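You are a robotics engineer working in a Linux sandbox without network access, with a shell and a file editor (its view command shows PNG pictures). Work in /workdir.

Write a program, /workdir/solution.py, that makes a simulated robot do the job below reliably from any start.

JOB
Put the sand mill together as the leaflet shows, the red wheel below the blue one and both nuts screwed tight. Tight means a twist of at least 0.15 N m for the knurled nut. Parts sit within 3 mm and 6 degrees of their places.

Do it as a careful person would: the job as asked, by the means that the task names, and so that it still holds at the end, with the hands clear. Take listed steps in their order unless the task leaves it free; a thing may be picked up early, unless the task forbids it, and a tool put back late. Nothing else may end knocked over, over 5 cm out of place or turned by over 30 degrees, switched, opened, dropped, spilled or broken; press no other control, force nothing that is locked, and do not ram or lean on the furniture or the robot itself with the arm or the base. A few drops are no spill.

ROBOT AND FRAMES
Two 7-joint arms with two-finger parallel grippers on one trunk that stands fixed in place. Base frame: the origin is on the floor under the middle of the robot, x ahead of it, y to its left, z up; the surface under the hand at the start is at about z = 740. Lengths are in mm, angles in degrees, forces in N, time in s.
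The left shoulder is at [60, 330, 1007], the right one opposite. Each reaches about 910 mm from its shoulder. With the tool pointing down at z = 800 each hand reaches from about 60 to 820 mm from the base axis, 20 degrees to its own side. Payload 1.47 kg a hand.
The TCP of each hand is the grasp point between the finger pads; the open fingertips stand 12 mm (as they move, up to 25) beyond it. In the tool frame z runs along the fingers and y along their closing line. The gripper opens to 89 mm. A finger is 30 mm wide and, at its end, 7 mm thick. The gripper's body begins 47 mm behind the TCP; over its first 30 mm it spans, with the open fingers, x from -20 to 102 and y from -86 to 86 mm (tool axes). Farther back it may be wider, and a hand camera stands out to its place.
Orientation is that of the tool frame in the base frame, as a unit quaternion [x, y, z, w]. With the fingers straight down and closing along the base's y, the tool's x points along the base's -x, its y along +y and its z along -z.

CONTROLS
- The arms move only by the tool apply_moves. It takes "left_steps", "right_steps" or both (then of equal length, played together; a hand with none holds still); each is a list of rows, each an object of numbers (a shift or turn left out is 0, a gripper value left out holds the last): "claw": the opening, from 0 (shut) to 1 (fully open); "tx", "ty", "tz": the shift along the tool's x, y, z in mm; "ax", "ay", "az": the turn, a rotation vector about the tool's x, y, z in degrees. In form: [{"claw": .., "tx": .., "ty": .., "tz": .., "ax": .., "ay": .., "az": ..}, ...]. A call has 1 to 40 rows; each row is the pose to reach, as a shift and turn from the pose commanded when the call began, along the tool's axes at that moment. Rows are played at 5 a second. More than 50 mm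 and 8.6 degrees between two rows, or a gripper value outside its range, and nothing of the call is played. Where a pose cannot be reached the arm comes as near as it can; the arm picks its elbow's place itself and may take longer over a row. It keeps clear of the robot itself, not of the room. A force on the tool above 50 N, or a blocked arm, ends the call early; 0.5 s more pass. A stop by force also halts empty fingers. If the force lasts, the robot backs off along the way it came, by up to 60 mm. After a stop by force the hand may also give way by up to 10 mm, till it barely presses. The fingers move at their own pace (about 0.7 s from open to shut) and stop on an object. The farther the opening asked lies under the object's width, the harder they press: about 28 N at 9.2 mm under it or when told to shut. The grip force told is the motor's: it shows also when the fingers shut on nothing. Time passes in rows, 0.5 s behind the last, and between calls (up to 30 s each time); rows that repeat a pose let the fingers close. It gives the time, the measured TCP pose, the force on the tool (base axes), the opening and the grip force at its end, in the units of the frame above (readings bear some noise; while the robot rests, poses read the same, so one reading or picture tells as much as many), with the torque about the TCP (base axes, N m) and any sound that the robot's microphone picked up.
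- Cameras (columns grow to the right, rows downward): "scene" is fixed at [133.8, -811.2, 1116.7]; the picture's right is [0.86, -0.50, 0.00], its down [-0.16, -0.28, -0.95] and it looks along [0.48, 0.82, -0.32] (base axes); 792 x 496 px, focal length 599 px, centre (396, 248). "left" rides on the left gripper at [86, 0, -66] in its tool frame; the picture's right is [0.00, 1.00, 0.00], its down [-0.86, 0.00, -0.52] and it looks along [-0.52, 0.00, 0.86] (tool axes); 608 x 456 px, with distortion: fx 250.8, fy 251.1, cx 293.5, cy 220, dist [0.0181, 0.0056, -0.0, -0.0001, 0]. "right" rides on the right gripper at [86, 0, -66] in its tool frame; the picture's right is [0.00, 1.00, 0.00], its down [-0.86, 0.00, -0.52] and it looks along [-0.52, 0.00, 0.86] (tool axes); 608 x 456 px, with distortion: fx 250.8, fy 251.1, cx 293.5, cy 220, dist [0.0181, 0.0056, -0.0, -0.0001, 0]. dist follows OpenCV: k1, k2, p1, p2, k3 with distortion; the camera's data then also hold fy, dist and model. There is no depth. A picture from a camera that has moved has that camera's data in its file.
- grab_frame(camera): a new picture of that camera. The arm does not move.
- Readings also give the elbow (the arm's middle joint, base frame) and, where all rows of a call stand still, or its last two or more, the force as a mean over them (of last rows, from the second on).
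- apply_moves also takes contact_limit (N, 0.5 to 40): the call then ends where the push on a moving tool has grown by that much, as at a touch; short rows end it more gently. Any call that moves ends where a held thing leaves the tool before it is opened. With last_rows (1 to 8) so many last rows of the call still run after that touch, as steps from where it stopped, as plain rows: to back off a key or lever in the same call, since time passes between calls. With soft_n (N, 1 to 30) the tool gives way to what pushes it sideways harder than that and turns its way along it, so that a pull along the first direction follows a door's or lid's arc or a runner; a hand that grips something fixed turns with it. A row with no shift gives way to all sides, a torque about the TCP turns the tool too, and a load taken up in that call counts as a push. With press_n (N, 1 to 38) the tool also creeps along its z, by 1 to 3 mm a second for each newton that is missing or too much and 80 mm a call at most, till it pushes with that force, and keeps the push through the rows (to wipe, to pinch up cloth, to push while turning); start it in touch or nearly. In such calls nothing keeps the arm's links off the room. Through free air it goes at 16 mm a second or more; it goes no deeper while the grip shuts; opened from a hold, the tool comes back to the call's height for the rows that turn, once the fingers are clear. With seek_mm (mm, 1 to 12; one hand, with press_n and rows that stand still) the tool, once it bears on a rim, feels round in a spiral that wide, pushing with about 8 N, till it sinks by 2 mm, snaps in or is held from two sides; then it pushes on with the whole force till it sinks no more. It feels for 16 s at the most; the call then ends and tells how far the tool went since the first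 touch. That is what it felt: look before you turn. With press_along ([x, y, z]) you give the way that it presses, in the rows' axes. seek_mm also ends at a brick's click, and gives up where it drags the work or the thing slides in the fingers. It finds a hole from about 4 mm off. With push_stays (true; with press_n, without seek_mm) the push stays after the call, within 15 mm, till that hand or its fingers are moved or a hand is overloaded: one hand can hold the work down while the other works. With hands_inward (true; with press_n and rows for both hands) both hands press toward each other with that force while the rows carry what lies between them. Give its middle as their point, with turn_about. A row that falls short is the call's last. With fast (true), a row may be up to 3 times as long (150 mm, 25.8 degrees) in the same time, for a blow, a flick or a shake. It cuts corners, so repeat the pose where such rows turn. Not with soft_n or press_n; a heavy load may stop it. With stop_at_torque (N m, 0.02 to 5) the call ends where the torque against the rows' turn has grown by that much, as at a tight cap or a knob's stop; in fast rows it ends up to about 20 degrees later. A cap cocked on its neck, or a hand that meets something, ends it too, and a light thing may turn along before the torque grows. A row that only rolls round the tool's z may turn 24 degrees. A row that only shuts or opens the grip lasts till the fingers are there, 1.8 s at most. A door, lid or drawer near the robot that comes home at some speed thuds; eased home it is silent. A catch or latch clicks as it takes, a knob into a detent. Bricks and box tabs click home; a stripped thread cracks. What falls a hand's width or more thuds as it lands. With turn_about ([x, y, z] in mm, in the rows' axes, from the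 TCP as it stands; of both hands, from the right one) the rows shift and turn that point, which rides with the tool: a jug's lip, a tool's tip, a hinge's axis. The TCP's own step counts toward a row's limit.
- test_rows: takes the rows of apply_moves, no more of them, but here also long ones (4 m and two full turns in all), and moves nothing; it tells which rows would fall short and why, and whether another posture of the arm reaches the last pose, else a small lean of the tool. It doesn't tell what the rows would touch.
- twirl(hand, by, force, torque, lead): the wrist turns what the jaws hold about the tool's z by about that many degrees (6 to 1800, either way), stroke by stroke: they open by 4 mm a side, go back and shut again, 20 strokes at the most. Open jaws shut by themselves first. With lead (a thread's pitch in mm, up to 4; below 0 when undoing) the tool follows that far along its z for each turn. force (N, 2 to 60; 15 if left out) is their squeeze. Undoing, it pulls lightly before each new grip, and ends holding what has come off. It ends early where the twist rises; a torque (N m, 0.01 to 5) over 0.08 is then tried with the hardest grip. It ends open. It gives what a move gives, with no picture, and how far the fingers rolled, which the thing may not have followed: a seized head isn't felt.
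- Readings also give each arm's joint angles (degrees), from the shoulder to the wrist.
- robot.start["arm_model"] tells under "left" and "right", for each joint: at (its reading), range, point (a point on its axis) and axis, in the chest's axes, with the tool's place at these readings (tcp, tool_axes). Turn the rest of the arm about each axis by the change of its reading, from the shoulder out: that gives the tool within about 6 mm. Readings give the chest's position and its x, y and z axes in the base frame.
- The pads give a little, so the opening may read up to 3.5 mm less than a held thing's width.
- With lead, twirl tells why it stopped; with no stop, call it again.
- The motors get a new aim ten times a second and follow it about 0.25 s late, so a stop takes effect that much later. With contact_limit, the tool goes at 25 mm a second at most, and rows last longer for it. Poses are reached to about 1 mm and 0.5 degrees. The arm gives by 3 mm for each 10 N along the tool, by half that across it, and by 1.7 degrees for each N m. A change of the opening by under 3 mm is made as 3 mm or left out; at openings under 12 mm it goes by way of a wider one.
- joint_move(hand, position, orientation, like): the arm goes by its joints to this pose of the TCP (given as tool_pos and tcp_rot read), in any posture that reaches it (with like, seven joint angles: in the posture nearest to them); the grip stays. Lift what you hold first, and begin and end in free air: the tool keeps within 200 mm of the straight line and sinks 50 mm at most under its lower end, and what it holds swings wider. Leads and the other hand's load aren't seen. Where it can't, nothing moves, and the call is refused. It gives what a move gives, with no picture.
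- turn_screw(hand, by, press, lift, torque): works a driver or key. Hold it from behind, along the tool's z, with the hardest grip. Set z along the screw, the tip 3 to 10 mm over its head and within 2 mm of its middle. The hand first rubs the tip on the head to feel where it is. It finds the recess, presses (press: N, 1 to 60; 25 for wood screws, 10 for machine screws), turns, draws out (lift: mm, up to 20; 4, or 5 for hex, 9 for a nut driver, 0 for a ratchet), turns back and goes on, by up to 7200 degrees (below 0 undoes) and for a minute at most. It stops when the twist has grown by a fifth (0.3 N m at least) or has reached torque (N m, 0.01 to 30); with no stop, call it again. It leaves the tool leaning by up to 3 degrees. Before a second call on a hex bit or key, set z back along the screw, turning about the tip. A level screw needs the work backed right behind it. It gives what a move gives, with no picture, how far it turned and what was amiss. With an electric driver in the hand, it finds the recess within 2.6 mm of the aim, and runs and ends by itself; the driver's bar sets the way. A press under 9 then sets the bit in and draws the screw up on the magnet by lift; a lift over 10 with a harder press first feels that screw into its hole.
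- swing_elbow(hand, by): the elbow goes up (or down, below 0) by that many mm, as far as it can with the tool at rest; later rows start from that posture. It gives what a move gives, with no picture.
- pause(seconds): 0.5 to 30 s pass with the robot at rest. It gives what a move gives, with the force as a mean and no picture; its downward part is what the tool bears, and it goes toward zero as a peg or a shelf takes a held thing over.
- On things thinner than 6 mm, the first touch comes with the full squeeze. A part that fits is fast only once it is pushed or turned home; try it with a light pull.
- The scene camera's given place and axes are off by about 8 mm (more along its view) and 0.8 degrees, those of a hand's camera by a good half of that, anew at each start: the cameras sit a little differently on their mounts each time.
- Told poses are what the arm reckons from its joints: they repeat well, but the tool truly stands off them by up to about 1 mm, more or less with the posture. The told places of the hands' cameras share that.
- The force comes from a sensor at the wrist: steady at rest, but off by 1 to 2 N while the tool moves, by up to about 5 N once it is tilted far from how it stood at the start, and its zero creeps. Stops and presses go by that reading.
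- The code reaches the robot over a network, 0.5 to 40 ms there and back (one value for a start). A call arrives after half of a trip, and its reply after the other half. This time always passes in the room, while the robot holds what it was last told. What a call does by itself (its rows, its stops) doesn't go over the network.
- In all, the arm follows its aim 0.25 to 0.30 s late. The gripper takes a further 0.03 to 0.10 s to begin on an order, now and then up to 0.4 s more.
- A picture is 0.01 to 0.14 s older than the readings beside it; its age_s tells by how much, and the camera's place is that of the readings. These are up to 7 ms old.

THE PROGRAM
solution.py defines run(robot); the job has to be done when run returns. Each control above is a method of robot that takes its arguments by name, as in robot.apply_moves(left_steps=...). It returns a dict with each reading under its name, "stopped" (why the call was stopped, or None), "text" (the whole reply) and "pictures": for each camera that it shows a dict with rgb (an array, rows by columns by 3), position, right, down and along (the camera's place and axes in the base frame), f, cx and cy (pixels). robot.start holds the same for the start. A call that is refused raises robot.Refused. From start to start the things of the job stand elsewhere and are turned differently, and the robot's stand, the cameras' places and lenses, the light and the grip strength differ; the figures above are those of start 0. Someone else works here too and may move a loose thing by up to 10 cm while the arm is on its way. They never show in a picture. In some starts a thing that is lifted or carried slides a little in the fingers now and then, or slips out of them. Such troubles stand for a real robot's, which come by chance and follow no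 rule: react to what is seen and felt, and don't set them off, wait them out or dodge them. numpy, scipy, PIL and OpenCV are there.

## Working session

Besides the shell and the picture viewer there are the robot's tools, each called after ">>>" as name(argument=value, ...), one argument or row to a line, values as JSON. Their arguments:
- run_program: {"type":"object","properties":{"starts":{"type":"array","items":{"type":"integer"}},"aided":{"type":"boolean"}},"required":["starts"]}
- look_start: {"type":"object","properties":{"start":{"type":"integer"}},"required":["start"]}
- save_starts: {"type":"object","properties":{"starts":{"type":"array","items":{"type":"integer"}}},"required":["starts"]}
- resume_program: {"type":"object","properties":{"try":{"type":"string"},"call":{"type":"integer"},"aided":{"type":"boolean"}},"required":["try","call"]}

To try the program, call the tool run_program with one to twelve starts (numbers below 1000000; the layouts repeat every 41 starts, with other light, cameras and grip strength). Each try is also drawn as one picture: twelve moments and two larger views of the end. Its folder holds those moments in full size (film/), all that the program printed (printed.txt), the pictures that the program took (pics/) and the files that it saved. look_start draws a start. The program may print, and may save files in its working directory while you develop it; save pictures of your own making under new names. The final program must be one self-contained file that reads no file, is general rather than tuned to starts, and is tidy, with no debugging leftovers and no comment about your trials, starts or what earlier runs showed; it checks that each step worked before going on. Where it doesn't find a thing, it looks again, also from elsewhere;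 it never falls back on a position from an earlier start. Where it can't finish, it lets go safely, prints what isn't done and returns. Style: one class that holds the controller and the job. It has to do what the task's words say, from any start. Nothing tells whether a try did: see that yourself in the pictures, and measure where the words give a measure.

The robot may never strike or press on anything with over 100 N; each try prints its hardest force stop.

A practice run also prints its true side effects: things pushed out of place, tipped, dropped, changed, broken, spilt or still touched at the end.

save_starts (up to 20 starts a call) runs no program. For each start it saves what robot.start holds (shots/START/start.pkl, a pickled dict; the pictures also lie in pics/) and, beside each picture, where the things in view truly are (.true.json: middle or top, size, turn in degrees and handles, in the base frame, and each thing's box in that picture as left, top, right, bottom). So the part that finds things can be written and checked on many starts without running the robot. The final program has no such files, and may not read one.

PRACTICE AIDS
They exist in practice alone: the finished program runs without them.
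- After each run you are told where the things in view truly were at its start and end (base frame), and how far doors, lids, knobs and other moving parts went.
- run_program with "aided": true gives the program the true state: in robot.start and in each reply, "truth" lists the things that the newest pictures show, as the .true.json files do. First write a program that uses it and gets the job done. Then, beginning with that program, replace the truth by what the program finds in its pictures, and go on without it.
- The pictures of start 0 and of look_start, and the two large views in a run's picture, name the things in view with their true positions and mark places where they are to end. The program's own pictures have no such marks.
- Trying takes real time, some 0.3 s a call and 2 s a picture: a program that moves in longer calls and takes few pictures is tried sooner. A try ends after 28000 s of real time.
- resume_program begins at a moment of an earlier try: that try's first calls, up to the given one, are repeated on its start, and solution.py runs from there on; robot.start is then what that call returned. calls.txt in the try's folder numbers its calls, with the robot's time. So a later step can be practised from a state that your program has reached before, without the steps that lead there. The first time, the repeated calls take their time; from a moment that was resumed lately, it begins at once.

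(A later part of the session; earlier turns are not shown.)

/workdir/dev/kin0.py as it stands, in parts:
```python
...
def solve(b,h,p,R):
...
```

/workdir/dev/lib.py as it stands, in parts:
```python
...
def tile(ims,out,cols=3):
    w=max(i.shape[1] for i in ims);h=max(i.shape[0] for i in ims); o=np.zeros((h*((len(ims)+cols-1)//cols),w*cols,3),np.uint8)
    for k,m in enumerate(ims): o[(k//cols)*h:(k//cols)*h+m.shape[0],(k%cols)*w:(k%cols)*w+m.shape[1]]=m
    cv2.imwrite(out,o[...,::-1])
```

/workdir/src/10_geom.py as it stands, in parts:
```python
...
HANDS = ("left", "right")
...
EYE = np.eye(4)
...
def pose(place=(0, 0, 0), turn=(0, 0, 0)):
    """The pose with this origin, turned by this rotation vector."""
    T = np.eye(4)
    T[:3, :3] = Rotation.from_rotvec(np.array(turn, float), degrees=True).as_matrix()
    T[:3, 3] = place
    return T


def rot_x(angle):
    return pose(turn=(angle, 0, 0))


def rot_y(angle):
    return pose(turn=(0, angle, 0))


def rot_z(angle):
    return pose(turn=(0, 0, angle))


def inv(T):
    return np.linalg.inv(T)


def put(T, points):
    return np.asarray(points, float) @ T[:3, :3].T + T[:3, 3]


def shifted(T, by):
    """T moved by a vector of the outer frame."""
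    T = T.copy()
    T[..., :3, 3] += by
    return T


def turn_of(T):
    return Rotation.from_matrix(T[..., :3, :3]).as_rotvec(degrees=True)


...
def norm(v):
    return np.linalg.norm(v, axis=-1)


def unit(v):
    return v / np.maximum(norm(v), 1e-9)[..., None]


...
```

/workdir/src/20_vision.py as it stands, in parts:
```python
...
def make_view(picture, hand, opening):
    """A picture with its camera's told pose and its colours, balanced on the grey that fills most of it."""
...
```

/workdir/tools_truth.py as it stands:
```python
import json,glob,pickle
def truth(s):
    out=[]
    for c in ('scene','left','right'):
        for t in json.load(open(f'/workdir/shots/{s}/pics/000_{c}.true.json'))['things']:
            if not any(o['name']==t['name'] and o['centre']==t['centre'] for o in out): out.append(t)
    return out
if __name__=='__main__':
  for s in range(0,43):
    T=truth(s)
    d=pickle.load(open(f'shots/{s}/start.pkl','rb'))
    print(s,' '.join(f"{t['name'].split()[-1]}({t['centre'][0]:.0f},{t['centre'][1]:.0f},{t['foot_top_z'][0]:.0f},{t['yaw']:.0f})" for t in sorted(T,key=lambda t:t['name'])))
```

View /workdir/start0/pics/000_scene.png

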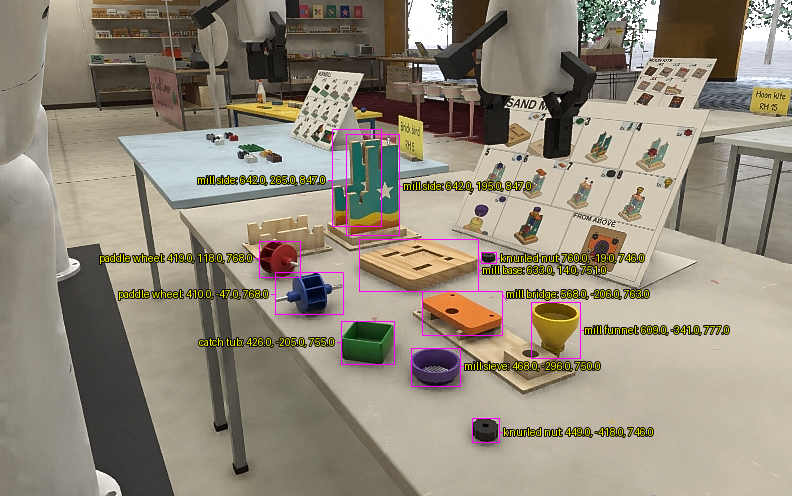

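```bash
cd /workdir && cat dev/dims1.py dev/dims2.py dev/dims3.py dev/dims4.py; python -c "
import json
print(json.dumps(json.load(open('shots/0/pics/000_scene.true.json')))[:2500])"
```

```text
from lib import *
S=pickle.load(open('/workdir/runs/007_start4/shots.pkl','rb'))
V=[make_view(s['pic'],s['cam'],89) for s in S]
def base(g):
    w,l,cr,sx,sw,ly,ll,sy,sl,rw,ry=g
    return shape(solid([oblong(w,l,cr)]+[oblong(sw,L,0,(k*sx,y)) for k in(-1,1) for y,L in((ly,ll),(sy,sl))]+[oblong(rw,rw,0,(0,ry))],(-22,0),creases=(1,)),block((-52,-50,-22),(52,50,-16)))
def dimfit(make,g,views,T,free,colour,cal,stages=(3,2,1.5),about=(0,0,0),calfree=0,gs=2):
    """shape dims by matching with same-topology meshes: offsets via finite differences of distance to contour"""
    g=np.array(g,float); free=np.array(free,float)
    for it in range(4):
        f=make(g)
        sg=lambda x:[(f,nudged(T,x,about),v,v.told@pose(cal[:3]+x[6:9],cal[3:]+x[9:12]),colour,()) for v in views]
        spread=np.r_[np.maximum(free,1e-3),np.full(6,max(calfree,1e-3))]
        x,q,n=fit(sg,spread,((12,8,5) if it==0 and colour else ())+(3,2))
        T=nudged(T,x,about); cal=cal+x[6:]
        A=[];b=[];W=[]
        fs=[make(g+0.2*e) for e in np.eye(len(g))]
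        for v in views:
            v.pose=v.told@pose(cal[:3],cal[3:]); e=contour(f,T,v)
            if len(e.points)<3: continue
            off,ok=colour_edges(v,e,2)
            cols=[]
            for f2 in fs:
                e2=contour(f2,T,v); D=norm(e.points[:,None]-e2.points[None])+3*(1-e.normal@e2.normal.T); k=D.argmin(1)
                d=np.sum((e2.pixels[k]-e.pixels)*e.normal,1)/0.2; d[D.min(1)>2]=0; cols.append(np.clip(d,-4,4))
            for s_ in np.eye(6)*0.01: cols.append(np.sum((project(v,put(nudged(T,s_,about),e.points))-e.pixels)*e.normal,1)/0.01)
            A.append(np.array(cols).T[ok]); b.append(off[ok]); W.append(e.weight[ok])
        A=np.vstack(A);b=np.concatenate(b);W=np.concatenate(W); d=np.zeros(A.shape[1])
        for _ in range(10):
            w=W/(1+((A@d-b)/.5)**2); d=np.linalg.solve(A.T*w@A+np.diag(np.r_[np.full(len(g),gs**-2.),np.maximum(free,1e-3)**-2]),A.T*w@b)
        g=g+d[:len(g)]; T=nudged(T,d[len(g):],about)
    print('g',g,'T',T[:3,3],turn_of(T),'q',round(q,2),'cal',cal)
    return g,T,cal
CAL=np.array([-0.98,-6.32,13.92,0.21,0.12,-0.36])
if __name__=='__main__':
    t=time.time()
    g,T,cal=dimfit(base,[150,155,12,41.5,12.3,26,36.3,-34,16.3,55,-10],V[:12],pose((496,91,762),(0,0,-59)),[5,5,0,0,0,3],None,CAL,calfree=1)
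    print(time.time()-t)
    f=base(g); tile([draw(V[i],[(f,T)],size=600) for i in (1,8,9)],'/workdir/v/a.jpg')
from dims1 import *
CAL=np.array([-1.05,-6.33,13.85,0.2,0.2,-0.6])
ims=[]
def show(f,T,idx):
    for i in idx: ims.append(draw(V[i],[(f,T)],size=400))
def tub(g): w,cr,h=g; return shape(solid([oblong(w,w,cr)],(0,h)))
g,T,_=dimfit(tub,[54,4,30],V[12:16],pose((366,-78,740),(0,0,63)),[5,5,0,0,0,3],'green',CAL); show(tub(g),T,(12,13))
def bridge(g):
    w,l,cr,hx,hy,hr,fy,fr=g; return shape(solid([oblong(w,l,cr),circle(hr,(hx,hy),16),circle(hr,(-hx,hy),16),circle(fr,(0,fy))],(0,10),creases=(1,)))
g,T,_=dimfit(bridge,[110,58,5,41.5,19,3.4,-16,8.5],V[16:20],pose((470,-110,758),(0,0,-87)),[5,5,0,0,0,3],'orange',CAL); show(bridge(g),T,(16,17))
def funnel(g):
    r0,z1,r1,z2,r2,z3,R,H=g; return shape(solid([[(0,0),(r0,0),(r0,z1),(r1,z1),(r1,z2),(r2,z2),(R,z3),(R,H),(0,H)]]))
g,T,_=dimfit(funnel,[7.5,13,11,17,10,50,27.5,62],V[20:24]+V[16:20]+V[0:2],pose((595,-91,740)),[5,5,0,0,0,0],'yellow',CAL); show(funnel(g),T,(17,19,22,0))
def nut(g): r,h=g; return shape(solid([[(0,0),(r,0),(r,h),(0,h)]]))
g,T,_=dimfit(nut,[12.6,13],V[24:28],pose((540,-297,740)),[5,5,0,0,0,0],'black',CAL); show(nut(g),T,(24,26))
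def sieve(g): r0,z1,R,H=g; return shape(solid([[(0,0),(r0,0),(r0,z1),(R,z1),(R,H),(0,H)]]))
g,T,_=dimfit(sieve,[24,8,29,21],V[28:32]+V[13:16],pose((314,95,740)),[5,5,0,0,0,0],'purple',CAL); show(sieve(g),T,(29,30))
tile(ims,'/workdir/v/a.jpg',4)
from dims1 import *
S2=pickle.load(open('/workdir/runs/010_start4/shots.pkl','rb')); W=[make_view(s['pic'],s['cam'],89) for s in S2]
S3=pickle.load(open('/workdir/runs/008_start4/shots.pkl','rb')); U=[make_view(s['pic'],s['cam'],89) for s in S3]
CAL=np.array([-1.05,-6.33,13.85,0.2,0.2,-0.6])
ims=[]
def show(f,T,vs):
    for v in vs: ims.append(draw(v,[(f,T)],size=400))
if __name__=='__main__':
  B=base([150,155,12.5,41.5,12.2,25.5,36.2,-34.5,16.2,55.4,-10.5]); T=pose((496.5,91.2,762),(0,0,-58.8))
  for vs in (W[15:],V[:12]+W[15:]):
    x,q,n=fit(lambda x:[(B,nudged(T,np.r_[x[:2],0,0,0,x[2]],(0,0,0)),v,v.told@pose(x[3:6],x[6:9]),'wood',()) for v in vs],[5,5,3,10,10,20,1,1,1],(3,3,2,2),np.r_[0,0,0,CAL]); print(x,q)
  CAL=x[3:]
  for v in vs: 
    y,q,n=fit(lambda y:[(B,nudged(T,np.r_[y[:2],0,0,0,y[2]],(0,0,0)),v,v.pose,'wood',())],[5,5,3],(2,2),x[:3]); print(y-x[:3],end=' ')
  print()
  def funnel(g):
    r0,z1,r1,z2,r2,z3,R,H=g; return shape(solid([[(0,0),(r0-1.5,0),(r0,2),(r0,z1),(r1,z1),(r1,z2),(r2,z2),(R,z3),(R,H),(0,H)]]))
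  g,T,_=dimfit(funnel,[8.5,13,13.5,17,10.6,48,27.5,62],V[20:24]+W[0:2],pose((595.4,-90.5,740)),[5,5,0,0,0,0],None,CAL); show(funnel(g),T,W[:2])
  def nut(g): r,h,r0,z0=g; return shape(solid([[(0,0),(r0,0),(r0,z0),(r,z0),(r,h),(0,h)]]))
  g,T,_=dimfit(nut,[12.6,13,7,2.5],V[24:28]+W[3:4],pose((540,-296.3,740)),[5,5,0,0,0,0],None,CAL); show(nut(g),T,W[3:4])
  def sieve(g): r0,r1,z1,R,H=g; return shape(solid([[(0,0),(r0,0),(r1,z1),(R,z1),(R,H),(0,H)]]))
  g,T,_=dimfit(sieve,[22,24,8,29,21],V[28:32]+W[4:5],pose((314,95,740)),[5,5,0,0,0,0],'purple',CAL); show(sieve(g),T,W[4:5])
  def wheel(g):
    ra,La,rh,Lh,c,w,R=g; h=[(ra,La),(ra,Lh),(rh-c,Lh),(rh,Lh-c),(rh,w),(R,w),(R,w-2.5),(R-2,w-2.5)]; return shape(solid([[(0,La)]+h+[(r,-z) for r,z in h[::-1]]+[(0,-La)]]))
  g,T,_=dimfit(wheel,[3,52,7.5,34.5,2,17,28],W[5:6]+W[4:5]+W[15:],pose((311,225,768),(0,0,-140))@rot_y(90),[5,5,0,0,0,5],'red',CAL); show(wheel(g),T,W[5:6])
  def side(g):
    f,r,lo,ly,lb,tf,H,uy,ub,sy,sh,sw=g
    loop=[(f,0),(r,0),(r,H),(uy+7.5,H),(uy+sw,H-8),(uy+sw,ub),(uy-sw,ub),(uy-sw,H-8),(uy-7.5,H),(tf,H),(tf,lo),(ly+7.5,lo),(ly+sw,lo-8),(ly+sw,lb),(ly-sw,lb),(ly-sw,lo-8),(ly-7.5,lo),(f,lo)]
    return shape(solid([loop],(-6,6),rot_z(90)@rot_x(90),creases=(0,1)),solid([[(0,0),(2,sh-0),(3,sh-1),(3,0)][:0]+[(0,0),(3,0),(3,sh-1),(2,sh),(0,sh)]],None,pose((0,sy,H))))
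  g,T,_=dimfit(side,[-53.5,53.5,80,-29.5,58.3,-11.5,164,13,118.7,37.5,22,3.5],W[6:8]+W[15:],pose((542,295,762),(0,0,-90)),[5,5,0,0,0,1],None,CAL); show(side(g),T,W[6:8]+W[16:17])
  tile(ims,'/workdir/v/a.jpg',4)
from dims3 import *
import cam0
CAL=np.array([-0.83,-6.08,13.88,0.28,0.11,-0.59])
def tool(s,h): return pose(s['st'][h+'_tool_pos'],Rotation.from_quat(s['st'][h+'_tcp_rot']).as_rotvec(degrees=True))
if __name__=='__main__':
  for h in ('left','right'):
    Ms=[]
    for k in range(41):
        st=pickle.load(open(f'/workdir/shots/{k}/start.pkl','rb')); M=inv(tool({'st':st},h))@make_view(st['pictures'][h],h,89).told; Ms.append(np.r_[M[:3,3],M[:3,2]*1000,M[:3,0]*1000])
    print(np.mean(Ms,0),np.std(Ms,0))
  MOUNT=np.eye(4); a=np.radians(31.13); MOUNT[:3,:3]=np.array([[0,1,0],[-np.cos(a),0,-np.sin(a)],[-np.sin(a),0,np.cos(a)]]).T; MOUNT[:3,3]=(86,0,-66.2)
  ims=[]
  for i in (9,12):
    c=cam0.Cam(S2[i]['pic'],CAL); T=W[i].told@inv(MOUNT); w=S2[i]['st']['right_grip_width']; print(w)
    ims.append(cam0.grid(c.rect(put(T,(15.5,0,0)),T[:3,1],T[:3,2],(w/2-30,w/2+30),(-45,35),7),(w/2-30,w/2+30),(-45,35),7))
    ims.append(cam0.grid(c.rect(put(T,(0,w/2,0)),T[:3,0],T[:3,2],(-30,30),(-45,35),7),(-30,30),(-45,35),7))
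  ims=[(255*(i/255)**.55).astype(np.uint8) for i in ims]
  tile(ims,'/workdir/v/a.jpg',4)
  c=cam0.Cam(S2[15]['pic'],CAL); a=cam0.grid(c.rect((542,295,746),(0,-1,0),(1,0,0),(360,660),(-150,10),3),(360,660),(-150,10),3)
  c=cam0.Cam(S[39]['pic'],np.zeros(6)); 
  T0=pose((496.8,91.25,762),(0,0,-58.85)); B=base([150,155,12.5,41.5,12.2,25.5,36.2,-34.5,16.2,55.4,-10.5])
  x,q,n=fit(lambda x:[(B,T0,v,v.told@pose(x[:3],x[3:]),'wood',()) for v in U[:6]],[10,10,20,1,1,1],(20,12,8,5,3,3,2,2)); print('left cal',x,q)
  c=cam0.Cam(S[39]['pic'],x); b=cam0.grid(c.rect((542,295,746),(0,-1,0),(1,0,0),(-170,130),(-240,100),3),(-170,130),(-240,100),3,20)
  tile([a,b],'/workdir/v/b.jpg',2)
{"time_s": 0.0, "things": [{"name": "mill base", "centre": [633.0, 14.0, 751.0], "size": [150.0, 155.0, 22.0], "yaw": 100.0, "tilt": 0, "foot_top_z": [740.0, 762.0], "box": [359, 239, 478, 291]}, {"name": "catch tub", "centre": [426.0, -205.0, 755.0], "size": [54.0, 54.0, 30.0], "yaw": 44.0, "tilt": 0, "foot_top_z": [740.0, 770.0], "box": [341, 321, 394, 364]}, {"name": "mill side", "centre": [642.0, 265.0, 847.0], "size": [12.0, 107.0, 201.0], "yaw": -90.0, "tilt": 0, "foot_top_z": [747.0, 948.0], "box": [332, 129, 381, 226]}, {"name": "mill side", "centre": [642.0, 195.0, 847.0], "size": [12.0, 107.0, 201.0], "yaw": -90.0, "tilt": 0, "foot_top_z": [747.0, 948.0], "box": [346, 134, 399, 235]}, {"name": "paddle wheel", "centre": [419.0, 118.0, 768.0], "size": [104.0, 56.0, 56.0], "yaw": 110.0, "tilt": 6, "foot_top_z": [737.0, 798.0], "box": [259, 241, 300, 277]}, {"name": "paddle wheel", "centre": [410.0, -47.0, 768.0], "size": [104.0, 56.0, 56.0], "yaw": -1.0, "tilt": 6, "foot_top_z": [737.0, 798.0], "box": [275, 272, 343, 314]}, {"name": "mill bridge", "centre": [568.0, -206.0, 763.0], "size": [110.0, 58.0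, 10.0], "yaw": -86.0, "tilt": 0, "foot_top_z": [758.0, 768.0], "box": [422, 291, 502, 335]}, {"name": "mill funnel", "centre": [609.0, -341.0, 777.0], "size": [55.0, 55.0, 62.0], "yaw": -64.0, "tilt": 0, "foot_top_z": [746.0, 808.0], "box": [531, 302, 580, 358]}, {"name": "mill sieve", "centre": [468.0, -296.0, 750.0], "size": [58.0, 58.0, 21.0], "yaw": -69.0, "tilt": 0, "foot_top_z": [740.0, 761.0], "box": [411, 348, 460, 386]}, {"name": "knurled nut", "centre": [760.0, -19.0, 746.0], "size": [26.0, 26.0, 13.0], "yaw": 10.0, "tilt": 0, "foot_top_z": [740.0, 753.0], "box": [481, 252, 496, 263]}, {"name": "knurled nut", "centre": [449.0, -418.0, 746.0], "size": [26.0, 26.0, 13.0], "yaw": 125.0, "tilt": 0, "foot_top_z": [740.0, 753.0], "box": [472, 418, 499, 442]}]}
```

```bash
cd /workdir && python - <<'E'
from tools_truth import *
for s in range(41):
    T=truth(s)
    g=lambda n:[t for t in T if n in t['name']]
    f=lambda t:f"({t['centre'][0]:.0f},{t['centre'][1]:.0f})"
    b=g('base')
    print(s,'B',*[f(t)+f"{t['yaw']:.0f}" for t in b],'S',*[f(t) for t in sorted(g('side'),key=lambda t:t['centre'][1])[:1]],'W',*[f(t)+f"{t['yaw']:.0f}"+(f"z{t['centre'][2]:.0f}" if abs(t['centre'][2]-768)>1 else '') for t in g('wheel')],'T',*map(f,g('tub')),'F',*map(f,g('funnel')),'V',*map(f,g('sieve')),'N',*map(f,g('nut')))
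E
python -c "
import pickle
d=pickle.load(open('/workdir/shots/0/start.pkl','rb'));print(d['arm_model']); print(d.keys())"
```

```text
0 B (633,14)100 S (642,195) W (419,118)110 (410,-47)-1 T (426,-205) F (609,-341) V (468,-296) N (760,-19) (449,-418)
1 B (583,4)-178 S (692,245) W (430,313)94 (594,393)75 T (567,-400) F (671,-326) V (481,-191) N (692,122) (757,8)
2 B (719,15)-85 S (692,195) W (499,327)-38 (561,100)-99 T (507,-330) F (759,-222) V (751,-375) N (548,-30) (469,-75)
3 B (631,122)3 S (692,295) W (463,107)-176 (690,452)-95 T (497,-95) F (746,-94) V (691,-259) N (577,-6) (792,27)
4 B (496,91)-59 S (542,295) W (311,225)-140 (412,448)-142 T (366,-78) F (595,-91) V (314,95) N (641,71) (540,-297)
5 B (464,119)-91 S (542,245) W (305,369)-87 (411,290)-90z779 T (392,-154) F (592,-35) V (378,-371) N (323,-238) (395,-21)
6 B (527,35)73 S (692,245) W (557,395)-178 (489,193)-17 T (534,-219) F (682,-18) V (484,-357) N (788,84) (768,-2)
7 B (680,50)46 S (692,195) W (438,185)-67 (475,322)-115 T (807,-339) F (457,-159) V (523,-43) N (535,-126) (692,-123)
8 B (572,65)-169 S (642,195) W (401,8)48 (406,330)70z772 T (445,-178) F (789,-294) V (557,-101) N (416,-372) (659,-401)
9 B (520,140)96 S (642,295) W (439,340)-90z779 (511,340)-90z779 T (665,117) F (496,-338) V (487,-253) N (694,-75) (476,-29)
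10 B (596,147)103 S (692,295) W (752,145)-100 (441,458)20 T (738,-159) F (461,-29) V (528,-225) N (622,-318) (426,-206)
11 B (555,79)-90 S (592,245) W (421,395)-179 (344,-22)-49 T (645,-87) F (385,-236) V (399,-395) N (375,-121) (563,-57)
12 B (521,60)-160 S (692,245) W (689,127)0 (625,404)77 T (712,-254) F (451,-344) V (520,-121) N (689,-105) (645,-365)
13 B (696,112)-95 S (692,245) W (440,175)-60 (631,383)-17 T (471,-121) F (530,-20) V (779,-173) N (697,-57) (491,-264)
14 B (617,0)-172 S (642,195) W (634,111)12 (414,132)-26 T (450,-80) F (487,-377) V (486,-244) N (682,-119) (748,77)
15 B (585,-45)77 S (592,145) W (362,30)37 (555,298)-121 T (512,-493) F (404,-281) V (387,-395) N (379,-198) (654,-338)
16 B (585,-37)-141 S (642,145) W (410,-57)-62 (617,300)-133 T (517,-473) F (742,-373) V (441,-363) N (741,54) (725,-10)
17 B (477,-106)4 S (592,95) W (623,248)-38 (506,253)-72 T (415,-290) F (322,-460) V (454,-409) N (675,-324) (462,-522)
18 B (545,-4)59 S (692,195) W (726,138)7 (514,343)154 T (749,12) F (730,-147) V (563,-402) N (505,-166) (557,-204)
19 B (566,60)111 S (592,195) W (570,364)-56 (358,73)-15 T (649,-183) F (376,-125) V (624,-280) N (353,-211) (481,-127)
20 B (583,82)77 S (642,295) W (387,427)61 (569,459)99 T (698,-243) F (421,71) V (654,-114) N (563,211) (732,-24)
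21 B (555,74)-60 S (592,245) W (540,406)111 (403,136)-83 T (381,-159) F (650,-256) V (373,-18) N (634,-74) (608,-146)
22 B (679,-29)-25 S (692,145) W (452,2)-34 (497,194)171z774 T (755,-256) F (626,-443) V (515,-202) N (684,-270) (738,-167)
23 B (644,-40)-94 S (642,95) W (461,-27)25 (394,213)-131 T (685,-247) F (589,-200) V (443,-510) N (479,-175) (679,-168)
24 B (576,-13)-5 S (542,145) W (389,-105)-82 (345,91)-156 T (590,-352) F (575,-259) V (332,-351) N (422,-8) (342,-465)
25 B (569,-58)180 S (592,95) W (341,26)91 (642,248)71 T (686,-361) F (612,-489) V (422,-378) N (613,-340) (702,-44)
26 B (434,-9)-92 S (542,145) W (294,259)-135 (623,-11)122 T (316,-498) F (558,-445) V (386,-204) N (392,-290) (635,-384)
27 B (480,-14)85 S (642,195) W (399,141)119 (639,352)-90 T (637,-44) F (813,-249) V (488,-325) N (501,-192) (665,131)
28 B (487,92)21 S (542,245) W (287,15)102 (316,140)4 T (621,-236) F (521,-382) V (343,-183) N (446,-374) (323,-112)
29 B (620,138)-141 S (642,295) W (439,340)-90z779 (511,340)-90z779 T (428,103) F (724,-30) V (783,-299) N (687,-112) (665,-172)
30 B (528,54)35 S (542,195) W (338,82)-41 (554,327)-178 T (368,-147) F (602,-173) V (380,-250) N (568,-368) (631,-254)
31 B (555,120)-15 S (642,245) W (382,174)70 (398,-37)-77 T (719,-29) F (726,-292) V (487,-186) N (641,-89) (744,-129)
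32 B (521,60)92 S (642,295) W (411,216)78 (585,466)17 T (681,-89) F (746,-235) V (451,-268) N (713,5) (603,-360)
33 B (475,-22)140 S (592,195) W (551,136)-176 (354,159)-24 T (396,-189) F (675,-230) V (607,-414) N (626,-100) (630,-36)
34 B (563,32)100 S (692,195) W (695,353)-43 (802,282)-85 T (742,-50) F (654,-401) V (485,-401) N (733,-204) (451,-143)
35 B (571,-1)79 S (592,145) W (370,110)-117z771 (537,293)-169 T (368,-35) F (659,-229) V (630,-420) N (554,-128) (438,-212)
36 B (637,-63)-4 S (642,145) W (515,110)-8 (420,-14)-46 T (783,-402) F (679,-240) V (403,-250) N (853,-250) (629,-480)
37 B (604,20)155 S (642,195) W (540,357)28 (511,240)-90z779 T (775,-309) F (716,-197) V (442,-117) N (451,-212) (642,-165)
38 B (345,94)-102 S (542,195) W (537,102)30 (331,-89)-134 T (512,-440) F (543,-75) V (356,-244) N (564,9) (291,-273)
39 B (701,13)1 S (692,145) W (454,-19)-121 (620,292)-108 T (471,-153) F (513,-341) V (574,-145) N (522,-440) (685,-352)
40 B (648,22)-41 S (692,245) W (461,182)-32 (561,290)-90z779 T (498,-168) F (769,-328) V (480,43) N (496,-48) (791,8)
{'left': {'at': [40.08, -12.5, -13.15, 112.94, -2.88, 79.27, -152.26], 'range': [[-175.0, 175.0], [-116.0, 118.0], [-175.0, 175.0], [-3.0, 181.0], [-175.0, 175.0], [-95.0, 178.0], [-175.0, 175.0]], 'point': [[60.0, 330.0, 0.0], [60.0, 330.0, 0.0], [11.5, 370.8, 286.1], [57.4, 347.8, 297.1], [369.7, 187.8, 309.3], [369.7, 187.8, 309.3], [436.9, 152.4, 212.3]], 'axis': [[0.0, 0.0, -1.0], [0.6439, 0.7651, 0.0], [0.1656, -0.1393, -0.9763], [0.4571, 0.8881, -0.0492], [-0.8693, 0.4577, 0.1864], [0.4659, 0.8848, 0.0002], [0.0002, -0.0003, 1.0]], 'slides': [False, False, False, False, False, False, False], 'tcp': [436.9, 152.4, 62.5], 'tool_axes': [[-1.0, 0.0005, 0.0002], [0.0005, 1.0, 0.0003], [-0.0002, 0.0003, -1.0]]}, 'right':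 {'at': [108.95, -38.05, -86.63, 101.0, -38.3, 83.38, -151.54], 'range': [[-175.0, 175.0], [-116.0, 118.0], [-175.0, 175.0], [-3.0, 181.0], [-175.0, 175.0], [-95.0, 178.0], [-175.0, 175.0]], 'point': [[60.0, -330.0, 0.0], [60.0, -330.0, 0.0], [118.6, -500.8, 230.7], [167.4, -481.5, 232.6], [495.7, -358.6, 253.8], [495.7, -358.6, 253.8], [562.6, -322.5, 156.8]], 'axis': [[0.0, 0.0, 1.0], [-0.9458, -0.3247, 0.0], [0.2001, -0.5829, 0.7875], [-0.3108, 0.7245, 0.6152], [0.8739, 0.4723, -0.1147], [-0.4755, 0.8797, -0.0006], [0.0007, -0.0003, -1.0]], 'slides': [False, False, False, False, False, False, False], 'tcp': [562.7, -322.5, 7.0], 'tool_axes': [[-1.0, 0.0011, -0.0007], [0.0011, 1.0, -0.0003], [0.0007, -0.0003, -1.0]]}}
dict_keys(['stopped', 'text', 'time_s', 'left_tool_pos', 'left_tcp_rot', 'left_ft_force', 'left_ft_torque', 'left_grip_width', 'left_finger_force', 'left_joint angles', 'left_elbow', 'right_tool_pos', 'right_tcp_rot', 'right_ft_force', 'right_ft_torque', 'right_grip_width', 'right_finger_force', 'right_joint angles', 'right_elbow', 'chest position', 'chest axes', 'pictures', 'arm_model'])
```

```bash
cd /workdir && ls runs/010_start4 runs/010_start4/pics | head -30; cat runs/010_start4/calls.txt | head -12; cat runs/010_start4/pics/$(ls runs/010_start4/pics | grep json | head -1); python - <<'E'
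import cv2,numpy as np
ims=[cv2.resize(cv2.imread(f'/workdir/shots/{s}/pics/000_scene.png'),(330,207),interpolation=cv2.INTER_AREA) for s in range(30)]
cv2.imwrite('/workdir/v/a.jpg',np.vstack([np.hstack(ims[i:i+5]) for i in range(0,30,5)]))
E
```

```text
runs/010_start4:
calls.txt
film
film.png
log.txt
pics
printed.txt
shots.pkl
solution.py

runs/010_start4/pics:
000_left.json
000_left.png
000_right.json
000_right.png
000_scene.json
000_scene.png
006_right.json
006_right.png
012_right.json
012_right.png
018_right.json
018_right.png
024_right.json
024_right.png
031_right.json
031_right.png
037_right.json
037_right.png
043_right.json
1 2.2 s apply_moves
2 7.1 s joint_move
3 9.2 s apply_moves
4 10.4 s pause
5 10.4 s grab_frame
6 11.8 s apply_moves
7 12.7 s joint_move
8 14.2 s apply_moves
9 15.3 s pause
10 15.4 s grab_frame
11 16.7 s apply_moves
12 19.2 s joint_move
{"position": [324.2, 212.8, 1137.8], "right": [-0.0001, 1.0, 0.0005], "down": [0.8555, -0.0002, 0.5179], "along": [0.5179, 0.0005, -0.8555], "f": 250.8, "cx": 293.5, "cy": 220.0, "fy": 251.1, "dist": [0.0181, 0.0056, -0.0, -0.0001, 0], "model": "radial", "age_s": 0.026}
```

View /workdir/v/a.jpg

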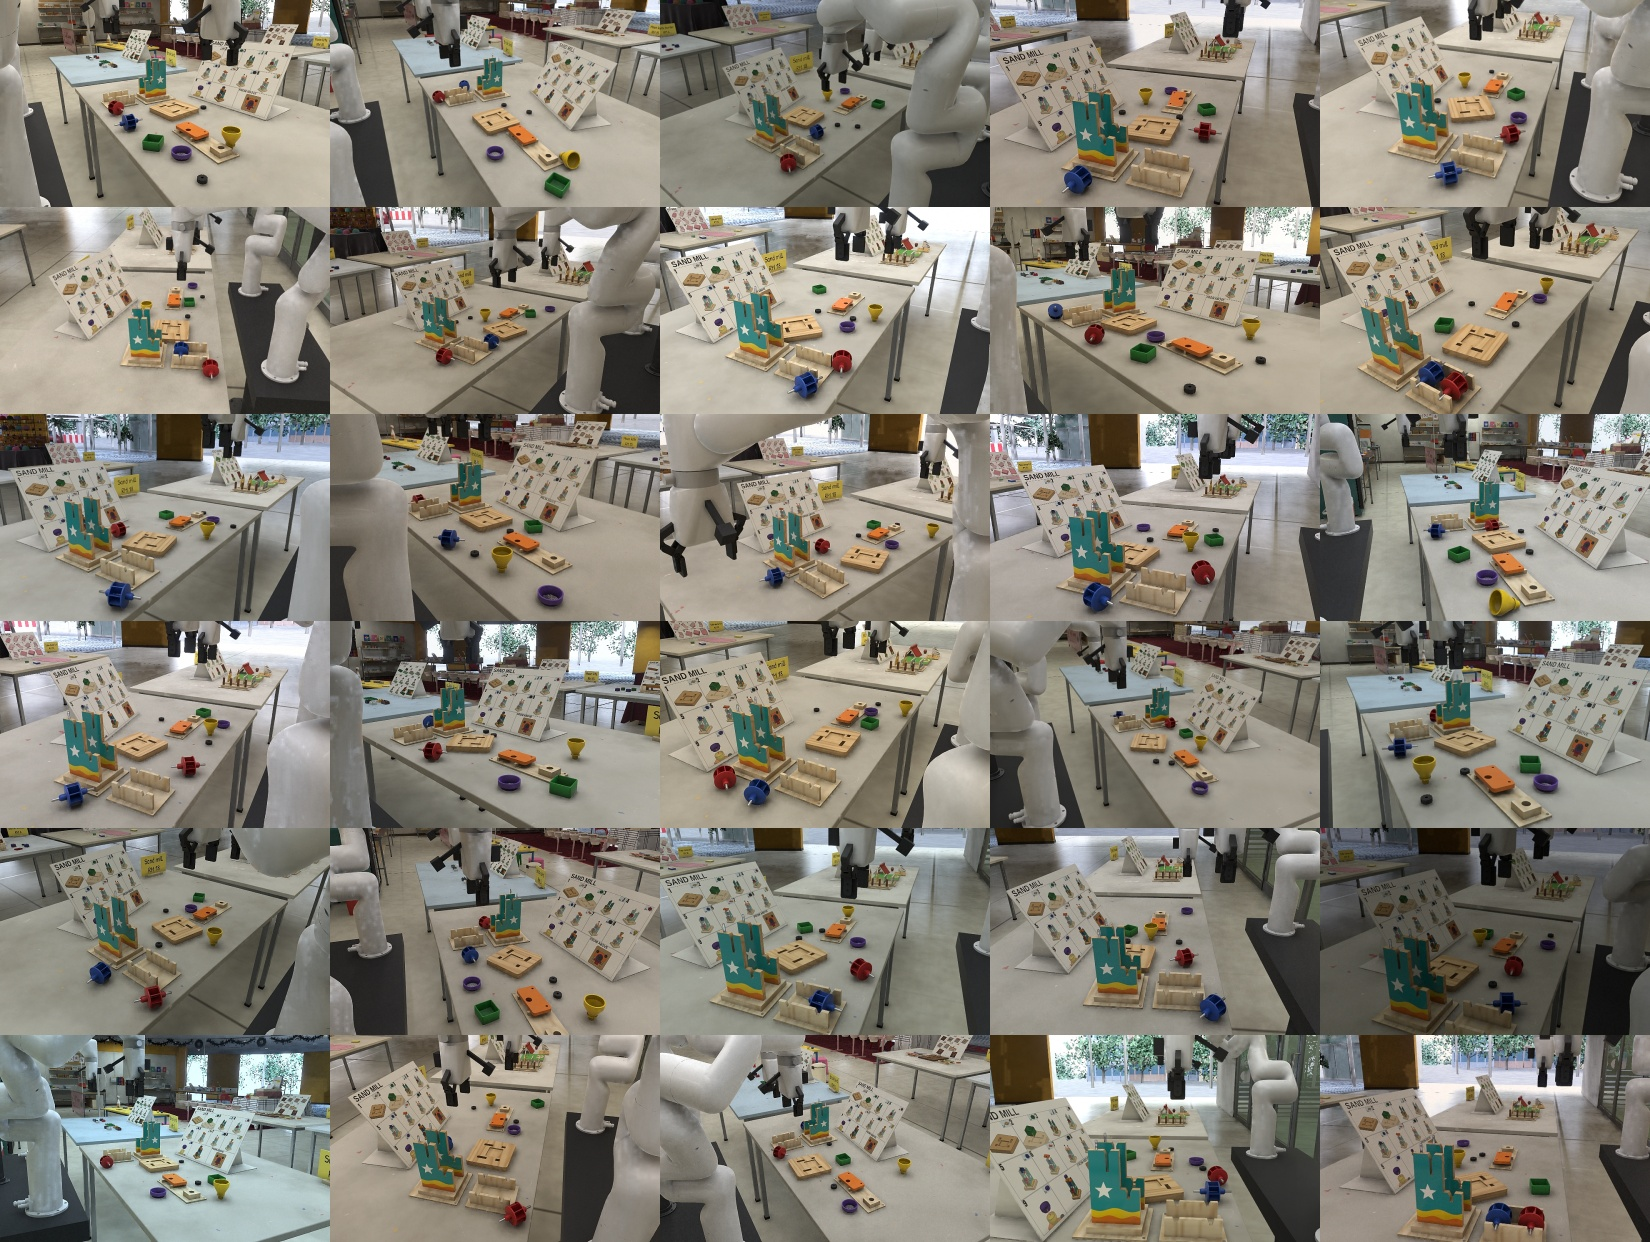

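```bash
cd /workdir && cat > src/15_arm.py <<'E'
# ---------------------------------------------------------------- the arms

FULLY_OPEN = 88.8
DOWN = rot_y(180)
MOUNT = pose((86.4, 0, -66.2)) @ rot_y(-31.14) @ rot_z(90)  # a hand's camera in its tool frame


def make_arm(start, hand):
    model = start["arm_model"][hand]
    chest = frame(start["chest position"], start["chest axes"])
    points, axes = put(chest, model["point"]), unit(np.array(model["axis"]) @ chest[:3, :3].T)
    twists = np.zeros((7, 4, 4))
    twists[:, :3, :3] = np.cross(np.eye(3), axes[:, None])
    twists[:, :3, 3] = np.cross(points, axes)
    arm = Record(at=np.array(model["at"]), limits=np.array(model["range"]).T, points=points, axes=axes, twists=twists,
                 tool=chest @ frame(model["tcp"], model["tool_axes"]), side=np.sign(points[0, 1]))
    joints = forward(arm, np.outer(np.arange(180.0), np.arange(7) == 3))[1]
    arm.span = norm(joints[:, 4] - points[0]).max()
    return arm


def forward(arm, q):
    """For rows of joint angles: the tool's poses, and a point and the direction of each joint's axis."""
    angles = np.radians(q - arm.at)[..., None, None]
    T, points, axes = np.broadcast_to(EYE, (len(q), 4, 4)), [], []
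    for k, twist in enumerate(arm.twists):
        axes.append(T[:, :3, :3] @ arm.axes[k])
        points.append(T[:, :3, :3] @ arm.points[k] + T[:, :3, 3])
        T = T @ (EYE + np.sin(angles[:, k]) * twist + (1 - np.cos(angles[:, k])) * (twist @ twist))
    return T @ arm.tool, np.stack(points, 1), np.stack(axes, 1)


def inverse(arm, goals):
    """Joint angles, with the elbow upright, for tool poses, and how strained each is (infinite if out of reach)."""
    place, way = goals[:, :3, 3], goals[:, :3, 2]
    out = place - 220 * way - arm.points[0]
    q = np.tile([0.0, 20, 0, 100, 0, 70, 0], (len(goals), 1))
    q[:, 0] = np.degrees(np.arctan2(out[:, 1], out[:, 0])) * arm.axes[0, 2]
    free = [0, 1, 3, 4, 5]
    live = np.flatnonzero(norm(out) < arm.span + 110)
    for _ in range(30):
        T, points, axes = forward(arm, q[live])
        miss = np.c_[(place[live] - T[:, :3, 3]) / 300, way[live] - T[:, :3, 2]]
        slopes = np.concatenate([np.cross(axes, T[:, None, :3, 3] - points) / 300, np.cross(axes, T[:, None, :3, 2])], 2)[:, free]
        step = np.linalg.solve(slopes @ slopes.transpose(0, 2, 1) + 1e-3 * np.eye(5), slopes @ miss[..., None])[..., 0]
        size = np.abs(step).max(1, initial=1e-9)
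        q[live[:, None], free] += np.degrees(step) * np.minimum(1, 0.4 / size)[:, None]
        q[live] = np.clip(q[live], arm.limits[0] + 4, arm.limits[1] - 4)
        live = live[size > 3e-4]
    T, points, axes = forward(arm, q)
    q[:, 6] = np.degrees(np.arctan2(np.sum(np.cross(T[:, :3, 0], goals[:, :3, 0]) * axes[:, 6], 1),
                                    np.sum(T[:, :3, 0] * goals[:, :3, 0], 1)))
    slack = arm.span - norm(points[:, 4] - arm.points[0])
    reached = (norm(place - T[:, :3, 3]) + 300 * norm(way - T[:, :3, 2]) < 1) & (slack > 8) & (np.abs(q[:, 6]) < 168)
    strain = sum(np.maximum(excess, 0) ** 2 for excess in (
        1 - slack / 45, (np.abs(q[:, 6]) - 145) / 25, (np.abs(q[:, 4]) - 60) / 60, (25 - q[:, 5]) / 15, (35 - q[:, 3]) / 20))
    return q, np.where(reached & (q[:, 5] > 8), strain, np.inf)


def fingertip(opening):
    """How far beyond the TCP the fingertips stand."""
    return np.sqrt(55 ** 2 - (opening / 2 - 8.9) ** 2) - 30


def beads(xs, line, radius, spacing):
    """Balls (x, y, z, radius) along a line of points (y, z), once for each x."""
    line = np.array(line, float)
    points = np.vstack([np.linspace(a, b, int(np.ceil(norm(b - a) / spacing)) + 1) for a, b in zip(line, line[1:])])
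    return np.array([(x, y, z, radius) for x in xs for y, z in points])


@lru_cache
def gripper(opening):
    """Balls that cover the gripper with its camera and wrist, in the tool frame; the pads come first."""
    y, tip = opening / 2, fingertip(opening)
    knuckle = np.array([y + 26, tip - 61])
    bulge = (knuckle + (35, -91)) / 2 + 0.3 * (knuckle - (35, -91))[::-1] * (1, -1)
    finger = [beads(np.linspace(-11.5, 11.5, 5), [(y + 3.5, tip - 3.5), (y + 3.5, tip - 14)], 3.5, 5.5),
              beads(np.linspace(-9.5, 9.5, 4), [(y + 6, tip - 20), (y + 6, tip - 33)], 6, 7),
              beads((-8, 0, 8), [(y + 10, tip - 45), (20, -76)], 8, 11),
              beads((-6, 6), [(y + 10, tip - 45), knuckle, bulge, (35, -91)], 10, 12)]
    both = [np.vstack([balls, balls * (1, -1, 1, 1)]) for balls in finger]
    body = [beads((-9, 5, 19), [(-36, -60), (36, -60)], 14, 15), beads((-6, 12), [(-30, -80), (30, -80)], 22, 20),
            beads((0,), [(-18, -105), (18, -105), (18, -135), (-18, -135)], 36, 20), beads((-38,), [(0, -96), (0, -110)], 21, 14),
            beads((0,), [(0, -160), (0, -260)], 46, 25), [(93, 0, -77, 22), (72, 0, -97, 14), (52, 0, -112, 14)]]
    return np.vstack(both + body)


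def placed(balls, poses):
    """The middles of balls of a frame, at each of that frame's poses."""
    return balls[:, :3] @ poses[:, :3, :3].transpose(0, 2, 1) + poses[:, None, :3, 3]


def line(a, b, reach=30.0, swing=7.0):
    """Poses from a (left out) to b, evenly and no farther apart than that."""
    turn = turn_of(inv(a) @ b)
    count = int(max(norm(b[:3, 3] - a[:3, 3]) / reach, norm(turn) / swing)) + 1
    shares = np.arange(1, count + 1) / count
    return np.array([shifted(a @ pose(turn=share * turn), share * (b - a)[:3, 3]) for share in shares])


def sweep(arm, a, b):
    """Joint angles from a (left out) to b, so close that one row of the tool leads from each to the next."""
    T = forward(arm, np.linspace(a, b, 9))[0]
    steps = inv(T[:-1]) @ T[1:]
    count = int(8 * max(norm(steps[:, :3, 3]).max() / 38, norm(turn_of(steps)).max() / 7.5)) + 1
    return np.linspace(a, b, count + 1)[1:]


E
python - <<'E'
import re
s=open('/workdir/src/10_geom.py').read()
s=s.replace('''def rot_x(angle):''','''def frame(place, axes):
    """The pose with this origin and these three axes."""
    return pose(place, Rotation.from_matrix(np.transpose(axes)).as_rotvec(degrees=True))


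def rot_x(angle):''')
open('/workdir/src/10_geom.py','w').write(s)
E
cat > dev/t_arm.py <<'E'
from lib import *
st=pickle.load(open('/workdir/shots/0/start.pkl','rb'))
for h in HANDS:
    arm=make_arm(st,h); print(h,arm.span,arm.side)
    T=pose(st[h+'_tool_pos'],Rotation.from_quat(st[h+'_tcp_rot']).as_rotvec(degrees=True))
    print(forward(arm,arm.at[None])[0][0]-T)
    print(inv(T@MOUNT)@make_view(st['pictures'][h],h,89).told)
    rng=np.random.default_rng(0)
    q=np.c_[rng.uniform(-60,60,2000),rng.uniform(-20,60,2000),np.zeros(2000),rng.uniform(40,140,2000),rng.uniform(-70,70,2000),rng.uniform(20,120,2000),rng.uniform(-160,160,2000)]
    G=forward(arm,q)[0]; t=time.time(); q2,c=inverse(arm,G); print(time.time()-t,np.isfinite(c).mean(),(np.abs(q2-q).max(1)<1).mean())
    for z in (760,800,860,920,950,1000,1030,1060,1100,1150):
        out=[]
        for lean in (0,15,30,45):
            r=np.arange(150,1000,5.); G=np.array([pose((60+x,330*arm.side,z))@rot_y(-lean)@DOWN@rot_z(90) for x in r]); q2,c=inverse(arm,G); ok=np.isfinite(c); out.append((r[ok].min(),r[c<0.3].max(),r[ok].max()))
        if h=='left': print(z,[tuple(map(int,o)) for o in out])
print(len(gripper(40)), gripper(88.8)[:,1].max())
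E
python dev/t_arm.py
```

```text
left 648.756726327439 1.0
[[ 0.    0.   -0.   -0.07]
 [ 0.   -0.    0.    0.01]
 [ 0.    0.    0.    0.2 ]
 [ 0.    0.    0.    0.  ]]
[[ 1.   -0.    0.    0.6 ]
 [ 0.    1.   -0.    0.81]
 [-0.    0.    1.   -0.56]
 [ 0.    0.    0.    1.  ]]
0.029234647750854492 0.9895 0.9985Traceback (most recent call last):
  File "/workdir/dev/t_arm.py", line 14, in <module>
    r=np.arange(150,1000,5.); G=np.array([pose((60+x,330*arm.side,z))@rot_y(-lean)@DOWN@rot_z(90) for x in r]); q2,c=inverse(arm,G); ok=np.isfinite(c); out.append((r[ok].min(),r[c<0.3].max(),r[ok].max()))
                                                                                                                                                                                ~~~~~~~~~~~~^^
    return umr_maximum(a, axis, None, out, keepdims, initial, where)
ValueError: zero-size array to reduction operation maximum which has no identity
```

```bash
cd /workdir && sed -i 's/r\[c<0.3\].max()/r[c<0.3].max(initial=0)/' dev/t_arm.py && python dev/t_arm.py; cat > /tmp/t.py <<'E'
from lib import *
def tool(st,h): return pose(st[h+'_tool_pos'],Rotation.from_quat(st[h+'_tcp_rot']).as_rotvec(degrees=True))
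for k in range(8):
    st=pickle.load(open(f'/workdir/shots/{k}/start.pkl','rb'))
    for h in HANDS:
        D=inv(tool(st,h)@MOUNT)@make_view(st['pictures'][h],h,89).told; print(k,h,D[:3,3],turn_of(D))
S=pickle.load(open('/workdir/runs/010_start4/shots.pkl','rb'))
for s in S:
    D=inv(tool(s['st'],s['cam'])@MOUNT)@make_view(s['pic'],'',89).told; print(D[:3,3],turn_of(D))
E
cd dev && python /tmp/t.py 2>&1 || PYTHONPATH=. python /tmp/t.py
```

```text
left 648.756726327439 1.0
[[ 0.    0.   -0.   -0.07]
 [ 0.   -0.    0.    0.01]
 [ 0.    0.    0.    0.2 ]
 [ 0.    0.    0.    0.  ]]
[[ 1.   -0.    0.    0.6 ]
 [ 0.    1.   -0.    0.81]
 [-0.    0.    1.   -0.56]
 [ 0.    0.    0.    1.  ]]
0.02884817123413086 0.9895 0.9985
760 [(235, 700, 715), (495, 760, 775), (720, 810, 825), (850, 0, 855)]
800 [(225, 700, 715), (295, 765, 775), (690, 815, 825), (845, 0, 860)]
860 [(195, 695, 705), (275, 760, 770), (625, 815, 825), (825, 0, 865)]
920 [(150, 680, 695), (220, 750, 760), (320, 810, 820), (790, 850, 865)]
950 [(150, 670, 685), (150, 740, 755), (290, 805, 815), (765, 850, 865)]
1000 [(150, 655, 670), (150, 725, 740), (165, 790, 805), (335, 845, 855)]
1030 [(150, 640, 655), (150, 715, 730), (150, 785, 795), (285, 835, 850)]
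1060 [(150, 625, 640), (150, 700, 715), (150, 770, 785), (200, 830, 840)]
1100 [(150, 600, 615), (150, 680, 695), (150, 755, 770), (160, 815, 830)]
1150 [(150, 565, 580), (150, 650, 665), (150, 730, 740), (160, 795, 810)]
right 648.8322023393304 -1.0
[[-0.   -0.    0.   -0.36]
 [-0.    0.   -0.   -0.01]
 [-0.   -0.    0.    0.1 ]
 [ 0.    0.    0.    0.  ]]
[[ 1.    0.    0.    0.23]
 [-0.    1.    0.   -0.46]
 [-0.   -0.    1.   -0.4 ]
 [ 0.    0.    0.    1.  ]]
0.029192447662353516 0.9895 0.9985
185 70.4
Traceback (most recent call last):
  File "/tmp/t.py", line 1, in <module>
    from lib import *
ModuleNotFoundError: No module named 'lib'Traceback (most recent call last):
  File "/tmp/t.py", line 1, in <module>
    from lib import *
  File "/workdir/dev/lib.py", line 3, in <module>
    for _f in sorted(glob.glob('/workdir/src/*.py')): exec(compile(open(_f).read(),_f,'exec'))
                                                      ~~~~^^^^^^^^^^^^^^^^^^^^^^^^^^^^^^^^^^^^
  File "/workdir/src/10_geom.py", line 9, in <module>
    import cv2
ModuleNotFoundError: No module named 'cv2'
```

```bash
cd /workdir && cp /tmp/t.py dev/t.py && python dev/t.py; python - <<'E'
import sys; sys.path.insert(0,'/workdir/dev')
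from lib import *
for k in range(0,41):
    st=pickle.load(open(f'/workdir/shots/{k}/start.pkl','rb'))
    print(k,*[(np.round(st[h+'_tool_pos']).astype(int).tolist(),np.round(st[h+'_joint angles']).astype(int).tolist()) for h in HANDS]) if k%4==0 else 0
E
```

```text
0 left [ 0.6   0.81 -0.56] [0.01 0.01 0.07]
0 right [ 0.23 -0.46 -0.4 ] [-0.05  0.01 -0.  ]
1 left [ 1.07  0.66 -0.89] [ 0.02 -0.06  0.14]
1 right [ 0.   -0.51 -0.31] [ 0.02 -0.07  0.14]
2 left [-0.1  1.  -0.1] [-0.07 -0.08  0.03]
2 right [ 0.37 -2.61  0.06] [-0.02 -0.01  0.02]
3 left [-0.28 -0.34 -1.37] [ 0.02 -0.08 -0.05]
3 right [-0.47  0.25  0.42] [ 0.06 -0.03 -0.01]
4 left [-0.8   0.79 -0.66] [0.06 0.03 0.01]
4 right [0.3  0.34 0.21] [0.01 0.09 0.02]
5 left [-0.8   0.17 -0.48] [ 0.   -0.07  0.05]
5 right [-0.2   0.53  0.09] [ 0.02 -0.04  0.07]
6 left [ 0.9   1.12 -0.49] [ 0.06 -0.09  0.04]
6 right [ 0.   -0.48 -0.17] [ 0.04 -0.08  0.04]
7 left [ 0.5  -0.61 -1.31] [-0.06 -0.02 -0.05]
7 right [-0.64 -0.27  0.07] [-0.03 -0.05 -0.06]
[-0.17  0.25  0.07] [-0.01  0.08  0.06]
[-0.34 -0.14  0.3 ] [-0.06 -0.    0.04]
[-0.45  0.44  0.  ] [-0.01  0.04 -0.03]
[-0.12  0.12  0.1 ] [0.01 0.1  0.03]
[-0.69 -0.32  0.23] [-0.07  0.08  0.02]
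[-0.26  0.26 -0.29] [-0.04 -0.05  0.02]
[-0.21  0.07  0.13] [-0.07  0.02  0.05]
[-0.58 -0.07 -0.02] [-0.07  0.14  0.09]
[-0.14  0.22  0.33] [0.01 0.03 0.03]
[ 0.43  0.27 -0.13] [ 0.08 -0.01 -0.07]
[ 0.37 -0.31 -0.13] [ 0.06 -0.01 -0.07]
[ 0.43  0.22 -0.04] [ 0.07 -0.01 -0.07]
[0.38 0.3  0.  ] [ 0.07 -0.01 -0.07]
[ 0.65  0.23 -0.04] [ 0.06 -0.   -0.07]
[ 0.4  -0.24  0.03] [ 0.06 -0.   -0.07]
[-0.01  0.47  0.15] [ 0.07  0.07 -0.06]
[-0.26 -0.   -0.  ] [-0.05 -0.01  0.09]
[-0.2   0.48  0.27] [-0.04  0.01  0.07]
[ 0.35 -0.15 -0.33] [ 0.03 -0.   -0.07]
[ 0.35 -0.15 -0.33] [ 0.03 -0.   -0.07]
[-0.21  0.11  0.05] [-0.11  0.03 -0.02]
0 ([437, 152, 1069], [40, -12, -13, 113, -3, 79, -152]) ([563, -323, 1014], [109, -38, -87, 101, -38, 83, -152])
4 ([410, 214, 1071], [84, -37, -48, 120, -27, 88, -136]) ([446, -124, 1060], [45, -8, -16, 111, -2, 78, -150])
8 ([434, 160, 994], [39, -13, -14, 125, -3, 67, -153]) ([421, -192, 1054], [82, -30, -48, 120, -22, 82, -139])
12 ([445, 673, 993], [-25, 8, -18, 103, 3, 69, 136]) ([423, -188, 1061], [82, -29, -48, 118, -21, 82, -139])
16 ([389, 560, 1097], [-33, -15, -2, 111, 0, 84, 145]) ([414, -206, 1058], [80, -33, -46, 121, -23, 84, -139])
20 ([402, 229, 1084], [84, -40, -46, 119, -28, 91, -135]) ([449, -111, 1036], [34, -6, -4, 112, 0, 74, -150])
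24 ([385, 74, 1078], [40, -13, -1, 112, 0, 80, -141]) ([378, -335, 1087], [-55, -42, 36, 124, 23, 92, 154])
28 ([411, 212, 1039], [38, -22, -16, 126, -6, 75, -156]) ([439, -225, 1031], [95, -43, -59, 121, -36, 86, -132])
32 ([425, 184, 1034], [39, -17, -15, 123, -5, 74, -154]) ([421, -193, 1017], [81, -30, -49, 126, -23, 76, -139])
36 ([456, 85, 988], [27, -2, 5, 115, 0, 66, -148]) ([365, -285, 1099], [57, -41, -31, 124, -20, 92, -149])
40 ([475, 247, 991], [36, -11, -23, 123, -4, 66, -165]) ([450, -111, 1032], [33, -6, -4, 113, 0, 73, -150])
```

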